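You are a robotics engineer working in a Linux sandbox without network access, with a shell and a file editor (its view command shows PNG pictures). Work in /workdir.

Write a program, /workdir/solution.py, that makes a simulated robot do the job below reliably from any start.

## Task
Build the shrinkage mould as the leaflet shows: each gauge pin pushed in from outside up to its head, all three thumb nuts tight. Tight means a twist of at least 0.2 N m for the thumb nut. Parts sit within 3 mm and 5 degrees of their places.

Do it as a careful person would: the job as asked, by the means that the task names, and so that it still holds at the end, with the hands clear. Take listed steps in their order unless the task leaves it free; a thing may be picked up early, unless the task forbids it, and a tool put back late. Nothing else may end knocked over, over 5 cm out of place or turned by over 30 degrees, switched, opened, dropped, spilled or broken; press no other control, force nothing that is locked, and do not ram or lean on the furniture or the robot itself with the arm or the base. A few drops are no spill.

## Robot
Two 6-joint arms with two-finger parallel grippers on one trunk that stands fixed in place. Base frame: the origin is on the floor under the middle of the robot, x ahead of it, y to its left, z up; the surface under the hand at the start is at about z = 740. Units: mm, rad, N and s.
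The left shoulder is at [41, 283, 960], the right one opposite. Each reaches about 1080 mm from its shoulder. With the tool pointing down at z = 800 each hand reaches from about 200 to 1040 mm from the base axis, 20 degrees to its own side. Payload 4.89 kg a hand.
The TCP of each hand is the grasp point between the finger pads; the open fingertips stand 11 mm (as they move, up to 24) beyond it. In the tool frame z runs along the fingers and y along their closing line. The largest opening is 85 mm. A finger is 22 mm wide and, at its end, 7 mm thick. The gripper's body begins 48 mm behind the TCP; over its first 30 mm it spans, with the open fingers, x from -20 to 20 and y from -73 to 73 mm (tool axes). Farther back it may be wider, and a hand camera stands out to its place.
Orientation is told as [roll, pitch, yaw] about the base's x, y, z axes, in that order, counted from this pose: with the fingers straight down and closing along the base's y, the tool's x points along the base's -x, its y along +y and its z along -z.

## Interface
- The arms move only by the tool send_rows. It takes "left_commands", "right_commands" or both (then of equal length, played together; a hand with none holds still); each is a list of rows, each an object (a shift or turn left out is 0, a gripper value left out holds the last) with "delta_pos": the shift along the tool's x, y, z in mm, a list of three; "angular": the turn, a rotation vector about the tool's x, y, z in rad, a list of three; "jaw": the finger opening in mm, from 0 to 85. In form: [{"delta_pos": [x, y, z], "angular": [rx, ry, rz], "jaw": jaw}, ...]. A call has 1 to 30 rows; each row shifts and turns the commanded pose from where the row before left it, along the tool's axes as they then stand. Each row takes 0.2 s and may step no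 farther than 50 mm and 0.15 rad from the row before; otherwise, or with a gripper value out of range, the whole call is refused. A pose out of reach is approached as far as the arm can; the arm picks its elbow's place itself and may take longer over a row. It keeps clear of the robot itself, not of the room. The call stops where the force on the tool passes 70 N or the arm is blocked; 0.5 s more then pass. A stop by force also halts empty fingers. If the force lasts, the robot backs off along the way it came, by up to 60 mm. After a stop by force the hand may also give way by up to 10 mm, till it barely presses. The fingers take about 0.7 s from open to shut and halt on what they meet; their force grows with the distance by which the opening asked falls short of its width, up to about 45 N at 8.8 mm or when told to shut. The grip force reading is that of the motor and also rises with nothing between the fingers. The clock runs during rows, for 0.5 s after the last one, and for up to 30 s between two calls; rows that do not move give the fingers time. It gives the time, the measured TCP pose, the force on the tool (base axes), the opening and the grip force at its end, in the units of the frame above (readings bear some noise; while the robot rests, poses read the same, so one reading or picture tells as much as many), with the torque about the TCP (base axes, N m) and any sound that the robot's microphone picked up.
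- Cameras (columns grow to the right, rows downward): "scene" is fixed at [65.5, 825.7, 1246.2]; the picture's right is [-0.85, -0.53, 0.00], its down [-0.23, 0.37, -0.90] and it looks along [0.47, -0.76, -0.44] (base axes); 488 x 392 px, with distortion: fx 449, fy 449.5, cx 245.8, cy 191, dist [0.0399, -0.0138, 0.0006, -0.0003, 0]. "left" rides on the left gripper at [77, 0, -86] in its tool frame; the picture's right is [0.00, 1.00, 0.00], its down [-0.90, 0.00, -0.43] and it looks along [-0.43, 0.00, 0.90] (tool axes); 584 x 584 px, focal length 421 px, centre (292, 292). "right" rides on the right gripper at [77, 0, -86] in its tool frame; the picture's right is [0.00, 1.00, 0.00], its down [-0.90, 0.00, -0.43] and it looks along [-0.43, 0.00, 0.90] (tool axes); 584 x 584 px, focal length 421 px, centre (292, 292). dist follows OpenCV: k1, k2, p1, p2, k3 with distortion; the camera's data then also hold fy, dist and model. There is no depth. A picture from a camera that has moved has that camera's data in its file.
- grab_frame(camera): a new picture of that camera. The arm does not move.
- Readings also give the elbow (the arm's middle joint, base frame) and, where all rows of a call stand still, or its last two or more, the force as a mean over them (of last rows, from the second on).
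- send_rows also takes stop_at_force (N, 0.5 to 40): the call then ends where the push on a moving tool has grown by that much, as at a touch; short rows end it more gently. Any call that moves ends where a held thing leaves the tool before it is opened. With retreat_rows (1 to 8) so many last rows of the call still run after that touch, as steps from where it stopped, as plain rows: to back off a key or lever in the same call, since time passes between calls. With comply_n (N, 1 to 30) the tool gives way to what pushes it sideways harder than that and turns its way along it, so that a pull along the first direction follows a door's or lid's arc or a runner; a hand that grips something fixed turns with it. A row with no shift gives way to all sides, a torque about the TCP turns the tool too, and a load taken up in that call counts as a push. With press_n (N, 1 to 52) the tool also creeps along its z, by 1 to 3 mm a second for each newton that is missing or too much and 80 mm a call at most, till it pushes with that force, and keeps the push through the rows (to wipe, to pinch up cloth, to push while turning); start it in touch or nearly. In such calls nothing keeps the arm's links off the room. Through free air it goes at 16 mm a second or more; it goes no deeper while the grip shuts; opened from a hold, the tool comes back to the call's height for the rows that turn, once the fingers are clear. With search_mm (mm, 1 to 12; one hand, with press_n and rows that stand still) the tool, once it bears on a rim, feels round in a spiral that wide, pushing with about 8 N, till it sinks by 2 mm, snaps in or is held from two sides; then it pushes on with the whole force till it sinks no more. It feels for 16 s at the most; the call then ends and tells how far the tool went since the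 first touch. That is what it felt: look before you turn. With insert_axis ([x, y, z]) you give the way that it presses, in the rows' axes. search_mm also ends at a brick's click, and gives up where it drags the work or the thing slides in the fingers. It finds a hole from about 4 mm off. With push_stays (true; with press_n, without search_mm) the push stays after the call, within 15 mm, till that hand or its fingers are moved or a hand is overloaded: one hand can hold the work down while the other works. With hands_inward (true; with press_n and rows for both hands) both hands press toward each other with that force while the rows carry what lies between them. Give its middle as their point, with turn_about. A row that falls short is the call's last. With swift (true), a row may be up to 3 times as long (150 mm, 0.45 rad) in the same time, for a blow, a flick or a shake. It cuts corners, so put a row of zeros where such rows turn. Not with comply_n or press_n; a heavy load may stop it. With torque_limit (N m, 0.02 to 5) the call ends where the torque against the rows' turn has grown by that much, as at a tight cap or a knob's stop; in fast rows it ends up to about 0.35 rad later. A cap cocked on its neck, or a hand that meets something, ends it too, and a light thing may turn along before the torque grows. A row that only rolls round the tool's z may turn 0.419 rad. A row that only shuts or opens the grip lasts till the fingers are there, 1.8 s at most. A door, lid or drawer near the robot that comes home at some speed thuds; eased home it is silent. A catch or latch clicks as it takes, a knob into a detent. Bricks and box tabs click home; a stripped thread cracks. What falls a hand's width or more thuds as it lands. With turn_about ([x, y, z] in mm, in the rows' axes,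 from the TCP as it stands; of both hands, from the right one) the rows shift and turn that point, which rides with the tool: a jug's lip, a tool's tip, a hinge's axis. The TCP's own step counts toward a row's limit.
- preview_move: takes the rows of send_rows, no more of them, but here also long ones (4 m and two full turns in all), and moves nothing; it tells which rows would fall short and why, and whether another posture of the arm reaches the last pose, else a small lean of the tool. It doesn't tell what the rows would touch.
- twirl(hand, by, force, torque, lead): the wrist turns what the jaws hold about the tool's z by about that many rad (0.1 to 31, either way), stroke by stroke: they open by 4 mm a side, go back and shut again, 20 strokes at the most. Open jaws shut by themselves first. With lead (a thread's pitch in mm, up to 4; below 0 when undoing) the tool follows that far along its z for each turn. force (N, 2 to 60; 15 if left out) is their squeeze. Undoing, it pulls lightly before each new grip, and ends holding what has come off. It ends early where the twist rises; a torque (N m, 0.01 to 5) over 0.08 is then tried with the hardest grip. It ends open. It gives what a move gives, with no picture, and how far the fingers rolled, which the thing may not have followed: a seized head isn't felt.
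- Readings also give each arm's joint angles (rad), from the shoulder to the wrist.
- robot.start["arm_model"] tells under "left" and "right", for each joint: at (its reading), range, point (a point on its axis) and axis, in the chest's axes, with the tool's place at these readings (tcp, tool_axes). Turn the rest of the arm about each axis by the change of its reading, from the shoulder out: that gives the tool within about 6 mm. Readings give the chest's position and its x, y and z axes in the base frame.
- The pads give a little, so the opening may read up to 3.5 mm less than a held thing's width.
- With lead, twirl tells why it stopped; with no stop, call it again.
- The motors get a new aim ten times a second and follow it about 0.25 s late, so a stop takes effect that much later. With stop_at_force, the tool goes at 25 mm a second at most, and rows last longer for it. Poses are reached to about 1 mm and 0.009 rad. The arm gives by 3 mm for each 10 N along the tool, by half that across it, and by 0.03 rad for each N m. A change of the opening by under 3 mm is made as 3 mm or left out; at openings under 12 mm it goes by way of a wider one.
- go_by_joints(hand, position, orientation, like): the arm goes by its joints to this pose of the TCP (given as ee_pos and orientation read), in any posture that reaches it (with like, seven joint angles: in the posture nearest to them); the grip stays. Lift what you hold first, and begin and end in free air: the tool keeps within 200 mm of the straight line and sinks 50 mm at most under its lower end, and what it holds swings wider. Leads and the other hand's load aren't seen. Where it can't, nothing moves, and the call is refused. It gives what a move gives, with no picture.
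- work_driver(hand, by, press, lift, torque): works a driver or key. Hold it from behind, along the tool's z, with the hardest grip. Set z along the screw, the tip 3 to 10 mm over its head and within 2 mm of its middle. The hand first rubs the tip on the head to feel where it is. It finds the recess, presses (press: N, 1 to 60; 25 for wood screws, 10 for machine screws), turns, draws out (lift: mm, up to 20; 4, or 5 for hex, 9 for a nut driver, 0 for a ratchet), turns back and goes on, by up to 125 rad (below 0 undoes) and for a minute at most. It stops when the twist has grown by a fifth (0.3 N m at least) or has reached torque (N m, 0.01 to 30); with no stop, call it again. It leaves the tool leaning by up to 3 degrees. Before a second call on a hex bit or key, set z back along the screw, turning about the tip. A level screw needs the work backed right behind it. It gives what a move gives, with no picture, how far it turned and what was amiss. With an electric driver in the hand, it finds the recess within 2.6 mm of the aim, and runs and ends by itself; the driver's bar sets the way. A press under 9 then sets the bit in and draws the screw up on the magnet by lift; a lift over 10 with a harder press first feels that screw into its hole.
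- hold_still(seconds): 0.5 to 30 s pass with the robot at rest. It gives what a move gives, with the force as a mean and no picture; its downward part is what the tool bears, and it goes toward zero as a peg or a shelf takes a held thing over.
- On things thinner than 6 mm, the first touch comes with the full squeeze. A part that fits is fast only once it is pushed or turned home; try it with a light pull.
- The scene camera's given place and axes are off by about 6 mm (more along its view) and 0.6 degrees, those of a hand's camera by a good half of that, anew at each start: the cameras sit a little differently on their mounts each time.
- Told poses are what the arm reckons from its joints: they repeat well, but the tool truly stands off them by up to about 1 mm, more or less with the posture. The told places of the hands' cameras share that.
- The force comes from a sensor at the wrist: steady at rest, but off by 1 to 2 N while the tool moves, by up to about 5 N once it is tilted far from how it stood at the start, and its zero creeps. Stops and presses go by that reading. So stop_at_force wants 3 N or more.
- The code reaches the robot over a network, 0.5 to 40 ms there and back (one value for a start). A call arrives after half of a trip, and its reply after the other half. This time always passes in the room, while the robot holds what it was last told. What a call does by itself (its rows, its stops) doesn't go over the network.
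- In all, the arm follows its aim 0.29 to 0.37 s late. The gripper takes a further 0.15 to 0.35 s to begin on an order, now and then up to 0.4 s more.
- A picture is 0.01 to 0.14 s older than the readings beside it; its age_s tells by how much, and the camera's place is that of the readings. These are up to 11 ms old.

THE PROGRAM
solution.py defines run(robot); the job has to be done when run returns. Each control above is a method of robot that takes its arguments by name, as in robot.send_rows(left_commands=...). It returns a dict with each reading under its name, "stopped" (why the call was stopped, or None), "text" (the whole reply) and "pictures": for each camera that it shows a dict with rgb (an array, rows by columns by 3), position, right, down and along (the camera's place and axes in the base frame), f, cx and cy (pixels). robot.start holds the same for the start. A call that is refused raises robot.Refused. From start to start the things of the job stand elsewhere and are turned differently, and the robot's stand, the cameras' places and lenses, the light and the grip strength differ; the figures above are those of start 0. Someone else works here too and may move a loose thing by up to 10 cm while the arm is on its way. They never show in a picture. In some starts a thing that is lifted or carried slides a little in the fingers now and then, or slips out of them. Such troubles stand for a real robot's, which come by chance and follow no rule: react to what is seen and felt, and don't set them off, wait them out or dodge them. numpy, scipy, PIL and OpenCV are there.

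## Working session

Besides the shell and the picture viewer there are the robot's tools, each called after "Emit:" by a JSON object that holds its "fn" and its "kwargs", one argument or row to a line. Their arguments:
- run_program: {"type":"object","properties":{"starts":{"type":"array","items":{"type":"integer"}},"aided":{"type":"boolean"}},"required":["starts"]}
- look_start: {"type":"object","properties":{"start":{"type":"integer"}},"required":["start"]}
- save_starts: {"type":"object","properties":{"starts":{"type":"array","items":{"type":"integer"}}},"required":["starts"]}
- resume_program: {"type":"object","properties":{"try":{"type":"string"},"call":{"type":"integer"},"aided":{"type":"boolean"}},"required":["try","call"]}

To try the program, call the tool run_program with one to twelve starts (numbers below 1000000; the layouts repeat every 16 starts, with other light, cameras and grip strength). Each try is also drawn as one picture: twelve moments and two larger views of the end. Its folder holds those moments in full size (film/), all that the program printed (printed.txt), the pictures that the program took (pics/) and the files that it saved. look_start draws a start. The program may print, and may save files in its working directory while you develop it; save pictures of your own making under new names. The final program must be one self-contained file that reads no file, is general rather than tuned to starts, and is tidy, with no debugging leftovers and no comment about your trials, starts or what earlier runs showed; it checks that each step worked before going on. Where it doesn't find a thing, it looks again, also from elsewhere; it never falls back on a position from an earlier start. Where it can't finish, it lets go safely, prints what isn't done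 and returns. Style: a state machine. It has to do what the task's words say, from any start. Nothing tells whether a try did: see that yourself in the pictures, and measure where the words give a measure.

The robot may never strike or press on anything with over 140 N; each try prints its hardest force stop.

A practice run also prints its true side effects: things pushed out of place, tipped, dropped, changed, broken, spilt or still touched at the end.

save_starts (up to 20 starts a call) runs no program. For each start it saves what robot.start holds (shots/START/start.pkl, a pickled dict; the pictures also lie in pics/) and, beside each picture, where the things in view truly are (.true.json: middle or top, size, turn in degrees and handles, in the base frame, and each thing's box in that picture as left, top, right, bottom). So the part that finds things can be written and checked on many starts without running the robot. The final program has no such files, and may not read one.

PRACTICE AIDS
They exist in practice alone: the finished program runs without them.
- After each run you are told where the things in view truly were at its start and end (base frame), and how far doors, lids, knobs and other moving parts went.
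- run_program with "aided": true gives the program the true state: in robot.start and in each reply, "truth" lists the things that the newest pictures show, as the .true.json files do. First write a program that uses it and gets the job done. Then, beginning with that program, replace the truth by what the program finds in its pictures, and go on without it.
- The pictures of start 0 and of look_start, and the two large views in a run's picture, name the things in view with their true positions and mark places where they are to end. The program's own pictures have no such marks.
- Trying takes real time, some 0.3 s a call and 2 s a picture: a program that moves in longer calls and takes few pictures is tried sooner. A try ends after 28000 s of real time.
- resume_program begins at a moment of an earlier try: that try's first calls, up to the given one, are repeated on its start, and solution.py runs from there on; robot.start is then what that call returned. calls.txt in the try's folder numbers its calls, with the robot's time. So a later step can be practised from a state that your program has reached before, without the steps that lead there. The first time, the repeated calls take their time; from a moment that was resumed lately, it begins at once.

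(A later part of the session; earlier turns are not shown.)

View /workdir/view/a.png

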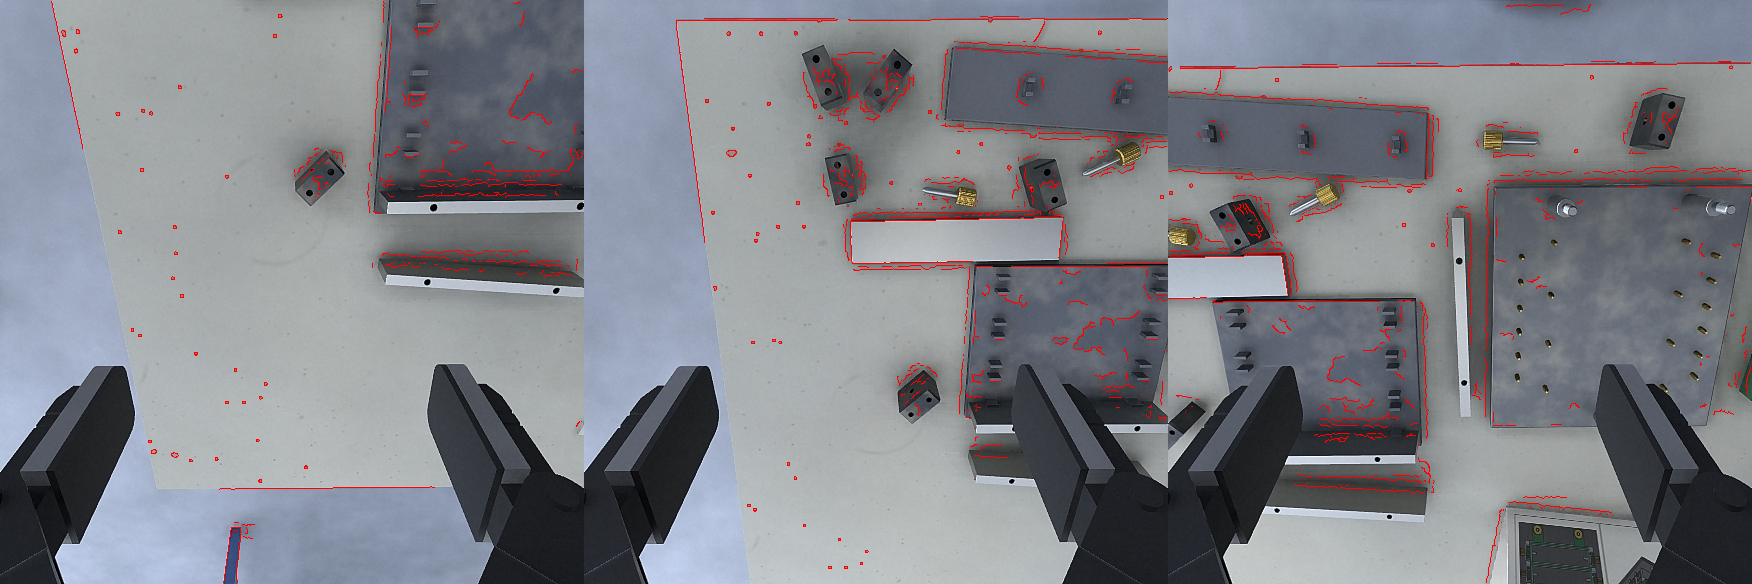

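```bash
cd /workdir && wc -l src/*.py && cat dev/build.sh && cat src/00_head.py src/10_geometry.py src/20_gripper.py
```

```text
   14 src/00_head.py
  213 src/10_geometry.py
   44 src/20_gripper.py
  174 src/30_views.py
   83 src/40_parts.py
  524 src/50_finding.py
   70 src/55_bench.py
  159 src/60_arms.py
  193 src/70_planning.py
  269 src/80_job.py
 1743 total
#!/bin/bash
# build.sh [extra files]: src + dev/dbg.py -> solution.py and dev/sol.py;  build.sh final: strips #DBG lines
cd /workdir
if [ "$1" = final ]; then cat src/*.py | grep -v '#DBG$' > solution.py; else cat src/*.py dev/dbg.py > dev/sol.py; cat dev/sol.py "$@" > solution.py; fi
python3 -c "import ast;ast.parse(open('/workdir/solution.py').read())"
"""Builds the shrinkage mould: walls, end blocks, gauge pins, top frame, thumb nuts."""

import collections
import functools
import itertools
import math

import cv2
import numpy as np
from scipy.optimize import least_squares
from scipy.spatial import cKDTree
from scipy.spatial.transform import Rotation

LOOKS = ("any", "brass", "hole", "dark")


# --------------------------------------------------------------------------- geometry

X_AXIS, Y_AXIS, UP = np.eye(3)
TOOL_DOWN = np.diag([-1.0, 1.0, -1.0])
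Z_TO_X = np.array([[0.0, 0.0, 1.0], [0.0, 1.0, 0.0], [-1.0, 0.0, 0.0]])


def turn(vector):
    """Rotation matrix of a rotation vector."""
    return cv2.Rodrigues(np.asarray(vector, float))[0]


def turn_of(matrix):
    """Rotation vector of a rotation matrix."""
    return Rotation.from_matrix(matrix).as_rotvec()


def about(axis, degrees):
    return turn(np.asarray(axis, float) * math.radians(degrees))


def unit(vector):
    return vector / (np.linalg.norm(vector, axis=-1, keepdims=True) + 1e-12)


def pose(place=(0, 0, 0), axes=None):
    matrix = np.eye(4)
    matrix[:3, 3] = place
    if axes is not None:
        matrix[:3, :3] = axes
    return matrix


def inverse(T):
    return pose(-T[:3, :3].T @ T[:3, 3], T[:3, :3].T)


def carry(T, points):
    """Points of T's frame, told in the frame that T is told in."""
    return np.asarray(points, float) @ T[:3, :3].T + T[:3, 3]


def shifted(T, by):
    return pose(T[:3, 3] + by, T[:3, :3])


def heading(T):
    return math.degrees(math.atan2(T[1, 0], T[0, 0]))


def apart(A, B):
    return float(np.linalg.norm(A[:3, 3] - B[:3, 3]))


def turned(A, B):
    return math.degrees(math.acos(np.clip(((A[:3, :3] * B[:3, :3]).sum() - 1) / 2, -1, 1)))


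def angle_between(a, b):
    return math.degrees(math.acos(np.clip(unit(a) @ unit(b), -1, 1)))


def swing(a, b):
    """The least rotation that takes direction a to direction b."""
    return about(unit(np.cross(a, b)), angle_between(a, b))


class Solid:
    """A box, maybe bevelled along its y, or with two radii a round body about its z. `look` names its edges' look."""

    def __init__(self, T, half, radii=None, look="any", bevel=0.0):
        self.T, self.half, self.radii, self.look, self.bevel = T, np.asarray(half, float), radii, look, bevel

    def placed(self, T):
        return Solid(T @ self.T, self.half, self.radii, self.look, self.bevel)


def box(xs, ys, zs, look="any", bevel=0.0):
    ends = np.array([xs, ys, zs], float)
    return Solid(pose(ends.mean(1)), np.abs(ends[:, 1] - ends[:, 0]) / 2, None, look, bevel)


def post(x, y, zs, r0, r1=None, look="any"):
    radii = (r0, r0 if r1 is None else r1)
    mean = sum(radii) / 2
    return Solid(pose((x, y, sum(zs) / 2)), (mean, mean, (zs[1] - zs[0]) / 2), radii, look)


def rod(xs, r0, r1=None, look="any"):
    return post(0, 0, xs, r0, r1, look).placed(pose(axes=Z_TO_X))


class Bodies:
    """Many solids, packed for distance and sight tests."""

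    def __init__(self, solids):
        self.axes = np.array([s.T[:3, :3] for s in solids]).reshape(-1, 3, 3)
        self.middle = np.array([s.T[:3, 3] for s in solids]).reshape(-1, 3)
        self.half = np.array([s.half for s in solids]).reshape(-1, 1, 3)
        self.round = np.array([s.radii is not None for s in solids], bool)

    def local(self, points, which=slice(None)):
        return (points[None] - self.middle[which, None]) @ self.axes[which]

    def distances(self, points, which=slice(None)):
        """Signed distance of each point (columns) from each solid (rows)."""
        q, half, rounds = np.abs(self.local(points, which)), self.half[which], self.round[which]
        q[rounds, :, 0] = np.hypot(q[rounds, :, 0], q[rounds, :, 1])
        q[rounds, :, 1] = -1e3
        q -= half
        return np.sqrt((np.maximum(q, 0) ** 2).sum(2)) + np.minimum(q.max(2), 0)

    def clearance(self, points, limit):
        """Least distance of the points from the solids, capped at the limit."""
        low, high = points.min(0), points.max(0)
        near = self.distances(((low + high) / 2)[None])[:, 0] < np.linalg.norm(high - low) / 2 + limit
        return min(limit, float(self.distances(points, near).min())) if near.any() else limit

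    def hide(self, eye, points, grow=0.0, until=1.0):
        """Which of the sight lines from the eye to the points pass through a solid."""
        origin = self.local(eye[None])
        way = self.local(points) - origin
        way[np.abs(way) < 1e-9] = 1e-9
        half = np.maximum(self.half + grow, 0.01)
        a, b = (-half - origin) / way, (half - origin) / way
        enter, leave = np.minimum(a, b), np.maximum(a, b)
        o, w = origin[self.round, :, :2], way[self.round, :, :2]
        ww, ow = (w * w).sum(2), (o * w).sum(2)
        spread = ow ** 2 - ww * ((o * o).sum(2) - half[self.round, :, 0] ** 2)
        root = np.sign(spread) * np.sqrt(np.abs(spread))
        enter[self.round, :, 0], leave[self.round, :, 0] = (-ow - root) / ww, (-ow + root) / ww
        return (np.maximum(enter.max(2), 0) < np.minimum(leave.min(2), until)).any(0)


def skin(solid, step):
    """Points spread over a solid's surface."""
    ticks = [np.linspace(-h, h, max(2, int(math.ceil(2 * h / step)) + 1)) for h in solid.half]
    grid = np.stack(np.meshgrid(*ticks), -1).reshape(-1, 3)
    grid = grid[(np.abs(np.abs(grid) - solid.half) < 1e-6).any(1)]
    if solid.radii:
        grid[:, :2] = unit(grid[:, :2]) * np.abs(grid[:, :2]).max(1, keepdims=True)
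    return carry(solid.T, grid)


class Shape:
    """Solids and holes (middle, outward normal, radius) in a thing's own frame."""

    def __init__(self, solids, holes=(), step=3.0):
        self.solids, self.holes, self.step = solids, holes, step
        self.bodies = Bodies([Solid(s.T, s.half - (s.bevel / 2, 0, s.bevel / 2), s.radii) for s in solids])

    def skin(self):
        return np.vstack([skin(s, 5.0) for s in self.solids])

    def outline(self, eye):
        """The edges that show from the eye: points, tangents, points just inside, and looks."""
        pieces = []
        for solid in self.solids:
            if solid.look:
                edges = self.round_edges if solid.radii else self.box_edges
                for p, t, inner in edges(solid, carry(inverse(solid.T), eye)):
                    pieces.append((carry(solid.T, p), t @ solid.T[:3, :3].T, carry(solid.T, inner),
                                   np.full(len(p), LOOKS.index(solid.look))))
        for middle, normal, radius in self.holes:
            if unit(eye - middle) @ normal > 0.3:
                a = unit(np.cross(normal, (0.3, 0.5, 0.8)))
                angles = np.linspace(0, 2 * np.pi, 14, endpoint=False)[:, None]
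                spokes = a * np.cos(angles) + np.cross(normal, a) * np.sin(angles)
                pieces.append((middle + radius * spokes, np.cross(normal, spokes), middle + 0 * spokes,
                               np.full(len(spokes), LOOKS.index("hole"))))
        p, t, inner, look = (np.concatenate(column) for column in zip(*pieces))
        shown = ~self.bodies.hide(eye, p, -0.25)
        brass = look == LOOKS.index("brass")
        if brass.any():
            sight = unit(p - eye)
            out = unit(np.cross(t, sight))
            out *= np.sign((out * (p - inner)).sum(1, keepdims=True))
            golden = Bodies([s for s in self.solids if s.look == "brass"])
            shown &= ~(brass & golden.hide(eye, p + 0.6 * out, until=9.0))
        return p[shown], t[shown], inner[shown], look[shown]

    def box_edges(self, solid, eye):
        half, bevel = solid.half, solid.bevel
        for k in range(3):
            along, i, j = np.eye(3)[k], (k + 1) % 3, (k + 2) % 3
            count = int(np.clip(2 * half[k] / self.step, 2, 30))
            spine = ((np.arange(count)[:, None] + 0.5) / count * 2 - 1) * (half[k] - bevel) * along
            for a, b in itertools.product((np.eye(3)[i], -np.eye(3)[i]), (np.eye(3)[j], -np.eye(3)[j])):
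                corner = (a + b) * half
                edges = [(corner - bevel * a, b, a + b), (corner - bevel * b, a, a + b)] if bevel and k == 1 else [(corner, a, b)]
                for place, one, other in edges:
                    if max((eye - place) @ one, (eye - place) @ other) > 0:
                        yield spine + place, np.tile(along, (count, 1)), spine

    def round_edges(self, solid, eye):
        (r0, r1), h = solid.radii, solid.half[2]
        bearing, reach = math.atan2(eye[1], eye[0]), math.hypot(eye[0], eye[1]) + 1e-9
        graze = math.acos(np.clip((r0 + (r1 - r0) * (eye[2] + h) / (2 * h)) / reach, -1, 1))
        count = int(np.clip(2 * h / self.step, 2, 30))
        share = ((np.arange(count) + 0.5) / count)[:, None]
        if 0 < graze < np.pi:
            for angle in (bearing - graze, bearing + graze):
                spoke = np.array([math.cos(angle), math.sin(angle), 0])
                a, b = r0 * spoke - h * UP, r1 * spoke + h * UP
                p = a + share * (b - a)
                yield p, np.tile(unit(b - a), (count, 1)), p * UP
        for radius, z in ((r0, -h), (r1, h)):
            angles = np.linspace(0, 2 * np.pi, max(8, int(2 * np.pi * radius / self.step)), endpoint=False)
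            spokes = np.stack([np.cos(angles), np.sin(angles), 0 * angles], 1)
            yield radius * spokes + z * UP, np.cross(UP, spokes), 0 * spokes


# --------------------------------------------------------------------------- the gripper

CAMERA_IN_TOOL = pose((77, 0, -86), np.array([[0, 1, 0], [-0.9026, 0, -0.4305], [-0.4305, 0, 0.9026]]).T)


def fingertip(jaw):
    """How far the fingertips stand beyond the TCP at this opening."""
    return math.sqrt(57.5 ** 2 - (jaw / 2 - 5.7) ** 2) - 33.0


def link(a, b, thick, wide):
    """A bar between two points (y, z) of the tool's middle plane."""
    a, b = np.array([0, *a], float), np.array([0, *b], float)
    along = unit(b - a)
    axes = np.column_stack([X_AXIS, np.cross(along, X_AXIS), along])
    return Solid(pose((a + b) / 2, axes), (wide / 2, thick / 2, (np.linalg.norm(b - a) + thick) / 2))


@functools.lru_cache(maxsize=None)
def finger_solids(jaw):
    tip, y = fingertip(jaw), jaw / 2
    elbow = 68.0 - 9.0 * (1 - jaw / 85) ** 2, -88.0 + 30.0 * (1 - jaw / 85)
    solids = []
    for s in (-1, 1):
        solids += [box((-11, 11), (s * y, s * (y + 7)), (tip - 37.5, tip)),
                   box((-8, 8), (s * (y + 7), s * (y + 13)), (tip - 40, tip - 6)),
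                   link((s * (y + 7.5), tip - 44), (s * 13.2, -77), 12, 36),
                   link((s * (y + 10), tip - 45), (s * (y + 25), tip - 51), 10, 14),
                   link((s * (y + 25), tip - 51), (s * elbow[0], elbow[1]), 11, 14)]
    return solids


HAND_SOLIDS = [box((-16, 16), (-40, 40), (-100, -56)), post(0, 0, (-190, -94), 39),
               box((-57, -30), (-21, 21), (-122, -77)), box((38, 103), (-22, 22), (-124, -77)),
               post(0, 0, (-300, -190), 48)]


@functools.lru_cache(maxsize=None)
def gripper_skin(jaw):
    fingers = finger_solids(jaw)
    return np.vstack([skin(s, 3.7 if i % 5 < 2 else 9.0) for i, s in enumerate(fingers)]
                     + [skin(s, 14.0) for s in HAND_SOLIDS])
```

```bash
cd /workdir && cat src/30_views.py src/40_parts.py
```

```text
# --------------------------------------------------------------------------- pictures

def sample(image, uv):
    """The image's values at an array of sub-pixel places."""
    flat = uv.reshape(-1, 2).astype(np.float32)
    grid = np.zeros((-(-len(flat) // 1024) * 1024, 2), np.float32)
    grid[:len(flat)] = flat
    values = cv2.remap(image, grid.reshape(-1, 1024, 2), None, cv2.INTER_LINEAR, borderMode=cv2.BORDER_REPLICATE)
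    return values.reshape(len(grid), -1)[:len(flat)].reshape(uv.shape[:-1] + image.shape[2:])


class Camera:
    """What has been learnt about a hand's camera: its mount, the offset of its told places, its colour cast."""

    def __init__(self):
        self.mount, self.offset, self.gains = np.eye(4), np.zeros(3), np.ones(3, np.float32)

    def balance(self, pictures):
        """Takes the commonest bright colour, the bench's, for grey."""
        pixels = np.vstack([p[:340:4, ::4].reshape(-1, 3) for p in pictures]).astype(np.float32)
        level = pixels.mean(1)
        pixels = pixels[(level > np.percentile(level, 40)) & (pixels.max(1) < 250)]
        warmth = pixels[:, 0] / (pixels[:, 2] + 1)
        bench = np.median(pixels[warmth > np.median(warmth)], axis=0)
        self.gains = bench.mean() / bench


class View:
    """One picture of a hand's camera, with the pose it was taken from."""

    def __init__(self, picture, camera, jaw):
        self.rgb, self.camera, self.jaw = picture["rgb"], camera, round(jaw)
        self.f, self.centre = picture["f"], np.array([picture["cx"], picture["cy"]]) - 0.5
        axes = np.column_stack([picture["right"], picture["down"], picture["along"]])
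        self.told = pose(picture["position"] + camera.offset, Rotation.from_matrix(axes).as_matrix())
        self.tool = self.told @ inverse(CAMERA_IN_TOOL)
        self.fingers = Bodies([s.placed(self.tool) for s in finger_solids(self.jaw) + HAND_SOLIDS[:1]])

    @property
    def T(self):
        return self.told @ self.camera.mount

    @property
    def eye(self):
        return self.T[:3, 3]

    def project(self, points):
        T = self.T
        q = (points - T[:3, 3]) @ T[:3, :3]
        return q[..., :2] / np.maximum(q[..., 2:], 1e-3) * self.f + self.centre

    def on_level(self, uv, z):
        """Where the sight lines of these pixels meet the level z."""
        rays = np.concatenate([(uv - self.centre) / self.f, np.ones(uv.shape[:-1] + (1,))], -1) @ self.T[:3, :3].T
        return self.eye + rays * ((z - self.eye[2]) / np.minimum(rays[..., 2:], -1e-3))

    def within(self, uv, border=2):
        return ((uv > border) & (uv < np.array(self.rgb.shape[1::-1]) - 1 - border)).all(-1)

    def colour(self):
        return cv2.GaussianBlur(self.rgb.astype(np.float32) * self.camera.gains, (0, 0), 0.7)

    def grey(self):
        return self.colour.mean(2)

    def light(self):
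        return np.log(self.grey + 6)

    def brass(self):
        r, g, b = cv2.split(self.colour + 6)
        return np.log(np.minimum(r, (r + g) / 2) / b)

    def green(self):
        r, g, b = cv2.split(self.colour + 6)
        return np.log(g / np.maximum(r, (r + b) / 2))

    def open(self):
        """1 where the picture shows the room and not the hand itself."""
        mask = np.ones(self.rgb.shape[:2], np.float32)
        to_camera = inverse(CAMERA_IN_TOOL @ self.camera.mount)
        for solid in finger_solids(self.jaw) + HAND_SOLIDS[:1]:
            q = carry(to_camera @ solid.T, np.array(list(itertools.product((-1, 1), repeat=3))) * (solid.half + 3))
            uv = q[:, :2] / np.maximum(q[:, 2:], 5) * self.f + self.centre
            cv2.fillConvexPoly(mask, cv2.convexHull(uv.astype(np.int32)), 0)
        mask[[0, -1]], mask[:, [0, -1]] = 0, 0
        return mask

    def sees(self, points):
        return sample(self.open, self.project(points)) > 0.99


def seek_edges(view, shape, T, reach, blockers):
    """Looks across a shape's outline for the picture's edges.

    Gives the outline's points, their normals in the picture, the offsets of the edges found
    (pixels) and how sharp each one is (0 to 1)."""
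    p, t, inner, look = shape.outline(carry(inverse(T), view.eye))
    world = carry(T, p)
    uv = view.project(world)
    along = view.project(carry(T, p + 0.1 * t)) - uv
    usable = view.within(uv, 3) & (np.linalg.norm(along, axis=1) > 0.02)
    usable &= ~view.fingers.hide(view.eye, world, 0.3, 0.995)
    if blockers is not None:
        usable &= ~blockers.hide(view.eye, world, until=0.99)
    if not usable.any():
        return None
    p, uv, look, along = p[usable], uv[usable], look[usable], unit(along[usable])
    normal = along[:, ::-1] * (1, -1)
    normal *= np.where(((uv - view.project(carry(T, inner[usable]))) * normal).sum(1) < 0, -1, 1)[:, None]
    steps = np.arange(-reach - 1.5, reach + 1.51, 0.5)
    grid = (uv[:, None, None] + steps[:, None, None] * normal[:, None, None]
            + np.array([-1.2, 0, 1.2])[:, None] * along[:, None, None])
    colour = sample(view.colour, grid).mean(2)
    rise = colour[:, 4:] - colour[:, :-4]
    level = np.maximum(colour.mean((1, 2)), 25)[:, None]
    slope = np.sqrt((rise ** 2).mean(2)) / level
    signed = look >= LOOKS.index("hole")
    slope[signed] = (rise.mean(2) / level)[signed]
    golden = look == LOOKS.index("brass")
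    if golden.any():
        brass = sample(view.brass, grid[golden]).mean(2)
        slope[golden] = (brass[:, :-4] - brass[:, 4:]) * 0.6
    steps = steps[3:-3]
    before, here, after = slope[:, :-2], slope[:, 1:-1], slope[:, 2:]
    peaks = np.where((here >= before) & (here > after) & (here > 0), here, 0)
    best = (np.sqrt(peaks) * np.exp(-0.5 * (steps / (0.8 * reach)) ** 2)).argmax(1)
    rows = np.arange(len(p))
    a, b, c = before[rows, best], here[rows, best], after[rows, best]
    offset = steps[best] + 0.5 * np.clip(0.5 * (a - c) / np.minimum(a - 2 * b + c, -1e-6), -0.5, 0.5)
    sharp = np.clip((peaks[rows, best] - 0.025) / 0.08, 0, 1)
    return p, normal, offset, sharp


def nudged(T, change, frame):
    """T, shifted and turned about its own origin by six amounts (mm, degrees) along a frame's axes."""
    return pose(T[:3, 3] + frame @ change[:3], turn(frame @ np.radians(change[3:])) @ T[:3, :3])


def fit_edges(views, shape, T, freedom, reaches=(5, 3, 2, 2), frame=np.eye(3), blockers=None):
    """Moves a shape until its outline lies on the edges in the views.

    `freedom` holds how far it may be expected to shift and turn (mm, degrees) along the frame's
    axes. Gives the pose and the share of the outline that the pictures bear out."""
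    freedom = np.asarray(freedom, float)
    total = np.zeros(6)
    for reach in reaches:
        slopes, offsets, weights = [], [], []
        for view in views:
            found = seek_edges(view, shape, T, reach, blockers)
            if found is not None:
                p, normal, offset, sharp = found
                uv = view.project(carry(T, p))
                slopes.append(np.stack([((view.project(carry(nudged(T, 0.01 * e, frame), p)) - uv) * normal).sum(1)
                                        for e in np.eye(6)], 1) * (100 * freedom))
                offsets.append(offset)
                weights.append(sharp)
        if not offsets:
            return T, 0.0
        J, r, w = np.vstack(slopes), np.concatenate(offsets), np.concatenate(weights)
        step = np.zeros(6)
        for scale in (reach, reach / 2, reach / 3, reach / 4, reach / 4):
            trust = w / (1 + ((r - J @ step) / scale) ** 2) ** 2
            step = np.linalg.solve(J.T @ (J * trust[:, None]) + np.eye(6), J.T @ (trust * r) - total)
        total += step
        T = nudged(T, step * freedom, frame)
    return T, float((w * np.exp(-0.5 * (r - J @ step) ** 2)).sum() / max(len(w), 30))


# --------------------------------------------------------------------------- the things of the job

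BENCH = 740.0
PLATE, DOWEL_TOP, DOWEL_MIDDLE, WALL_TOP, STUD_TOP, LUG = 16.0, 26.0, 20.7, 56.0, 76.0, 6.0
WALL_ROWS, CELL_ROWS = (-75, -25, 25, 75), (-50, 0, 50)
STUDS = ((0, 110), (-60, -110), (60, -110))
DOWELS = np.array([(x, y, DOWEL_MIDDLE) for x in (-60, 60) for y in WALL_ROWS]
                  + [(x, y + e, DOWEL_MIDDLE) for x in (-89, 89) for y in CELL_ROWS for e in (-12, 12)])
LEAFLET_LEAN = pose((0, 0, 4), about(Y_AXIS, 29.5))


def bores(places, radius, both_ends=True):
    """The mouths of holes that run along the last nonzero coordinate of their places."""
    mouths = []
    for place in np.array(places, float):
        normal = np.eye(3)[np.flatnonzero(place)[-1]]
        mouths.append((place, normal, radius))
        if both_ends:
            mouths.append((place - 2 * normal * (place @ normal), -normal, radius))
    return mouths


def stud_solids(x, y):
    return [post(x, y, (PLATE, WALL_TOP), 7.5), post(x, y, (WALL_TOP, STUD_TOP), 3.8)]


SHAPES = {
    "wall": Shape([box((-98, 98), (-5, 5), (-20, 20))], bores([(-60, 0, 20), (60, 0, 20)], 2.8), 5.0),
    "block": Shape([box((-19.5, 19.5), (-9, 9), (-20, 20), bevel=2.0)],
                   bores([(-12, 0, 20), (12, 0, 20)], 2.3) + bores([(0, 9, 0)], 3.1)),
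    "pin": Shape([rod((-7.5, 7.5), 7.6, look="brass"), rod((7.5, 36.5), 2.8), rod((36.5, 40.5), 2.8, 1.1)], step=2.0),
    "nut": Shape([rod((-5, 5), 13.1, look="brass"), rod((5, 25), 7.5, look="brass"),
                  rod((25, 30), 10.3, look="brass")], step=2.5),
    "frame": Shape([box((-81, 81), (y - 2.4, y + 2.4), (0, 28)) for y in WALL_ROWS]
                   + [box((s * 81, s * 86), (-77.5, 77.5), (0, 28)) for s in (-1, 1)]
                   + [box((x - 15, x + 15), (np.sign(y) * 77.5, np.sign(y) * 123), (0, LUG)) for x, y in STUDS],
                   bores([(x, y, LUG) for x, y in STUDS], 4.6, False), 7.0),
    "base": Shape([box((-115, 115), (-125, 125), (0, PLATE))] + [s for x, y in STUDS for s in stud_solids(x, y)]
                  + [post(x, y, (PLATE, DOWEL_TOP - 1), 2, look="brass") for x, y, _ in DOWELS], step=4.0),
    "tray": Shape([box((-124, 124), (-28, 28), (0, 8))]
                  + [box((x - 3.5, x + 3.5), (-7.5, 7.5), (8, 19), look=None) for x in (-102, -22, 58)], step=7.0),
    "rack": Shape([box((-100, 100), (-85, 85), (0, 8))]
                  + [box((x - 7, x + 7), (y - 10, y + 10), (8, 22), look=None)
                     for x in (-75, 75) for y in (-69, -23, 23, 69)], step=7.0),
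    "leaflet": Shape([box((0, 2), (-210, 210), (0, 300)).placed(LEAFLET_LEAN),
                      box((-0.5, 0), (-197.5, -106.5), (15, 114)).placed(LEAFLET_LEAN),
                      box((2, 70), (-210, 210), (0, 300), look=None).placed(LEAFLET_LEAN),
                      box((70, 190), (-210, 210), (0, 200), look=None)], step=7.0),
}

SLOTS = {
    "wall": [pose((0, y, PLATE + 20)) for y in WALL_ROWS],
    "block": [pose((s * 89, y, PLATE + 20), about(UP, 90)) for s in (-1, 1) for y in CELL_ROWS],
    "pin": [pose((s * 105.5, y, PLATE + 20), about(UP, 90 + 90 * s)) for s in (-1, 1) for y in CELL_ROWS],
    "frame": [pose((0, 0, WALL_TOP))],
    "nut": [pose((x, y, WALL_TOP + LUG + 30), about(Y_AXIS, 90)) for x, y in STUDS],
}


HALF_TURNS = [pose(), *(pose(axes=about(axis, 180)) for axis in (UP, X_AXIS, Y_AXIS))]


class Thing:
    def __init__(self, kind, T, score=1.0):
        self.kind, self.T, self.score = kind, T, score
        self.shape = SHAPES[kind]

    @property
    def place(self):
        return self.T[:3, 3]

    def solids(self):
        return [s.placed(self.T) for s in self.shape.solids]


def bodies_of(things):
    return Bodies([s for thing in things for s in thing.solids()]) if things else None


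def level_pose(x, y, z, yaw):
    return pose((x, y, z), about(UP, yaw))
```

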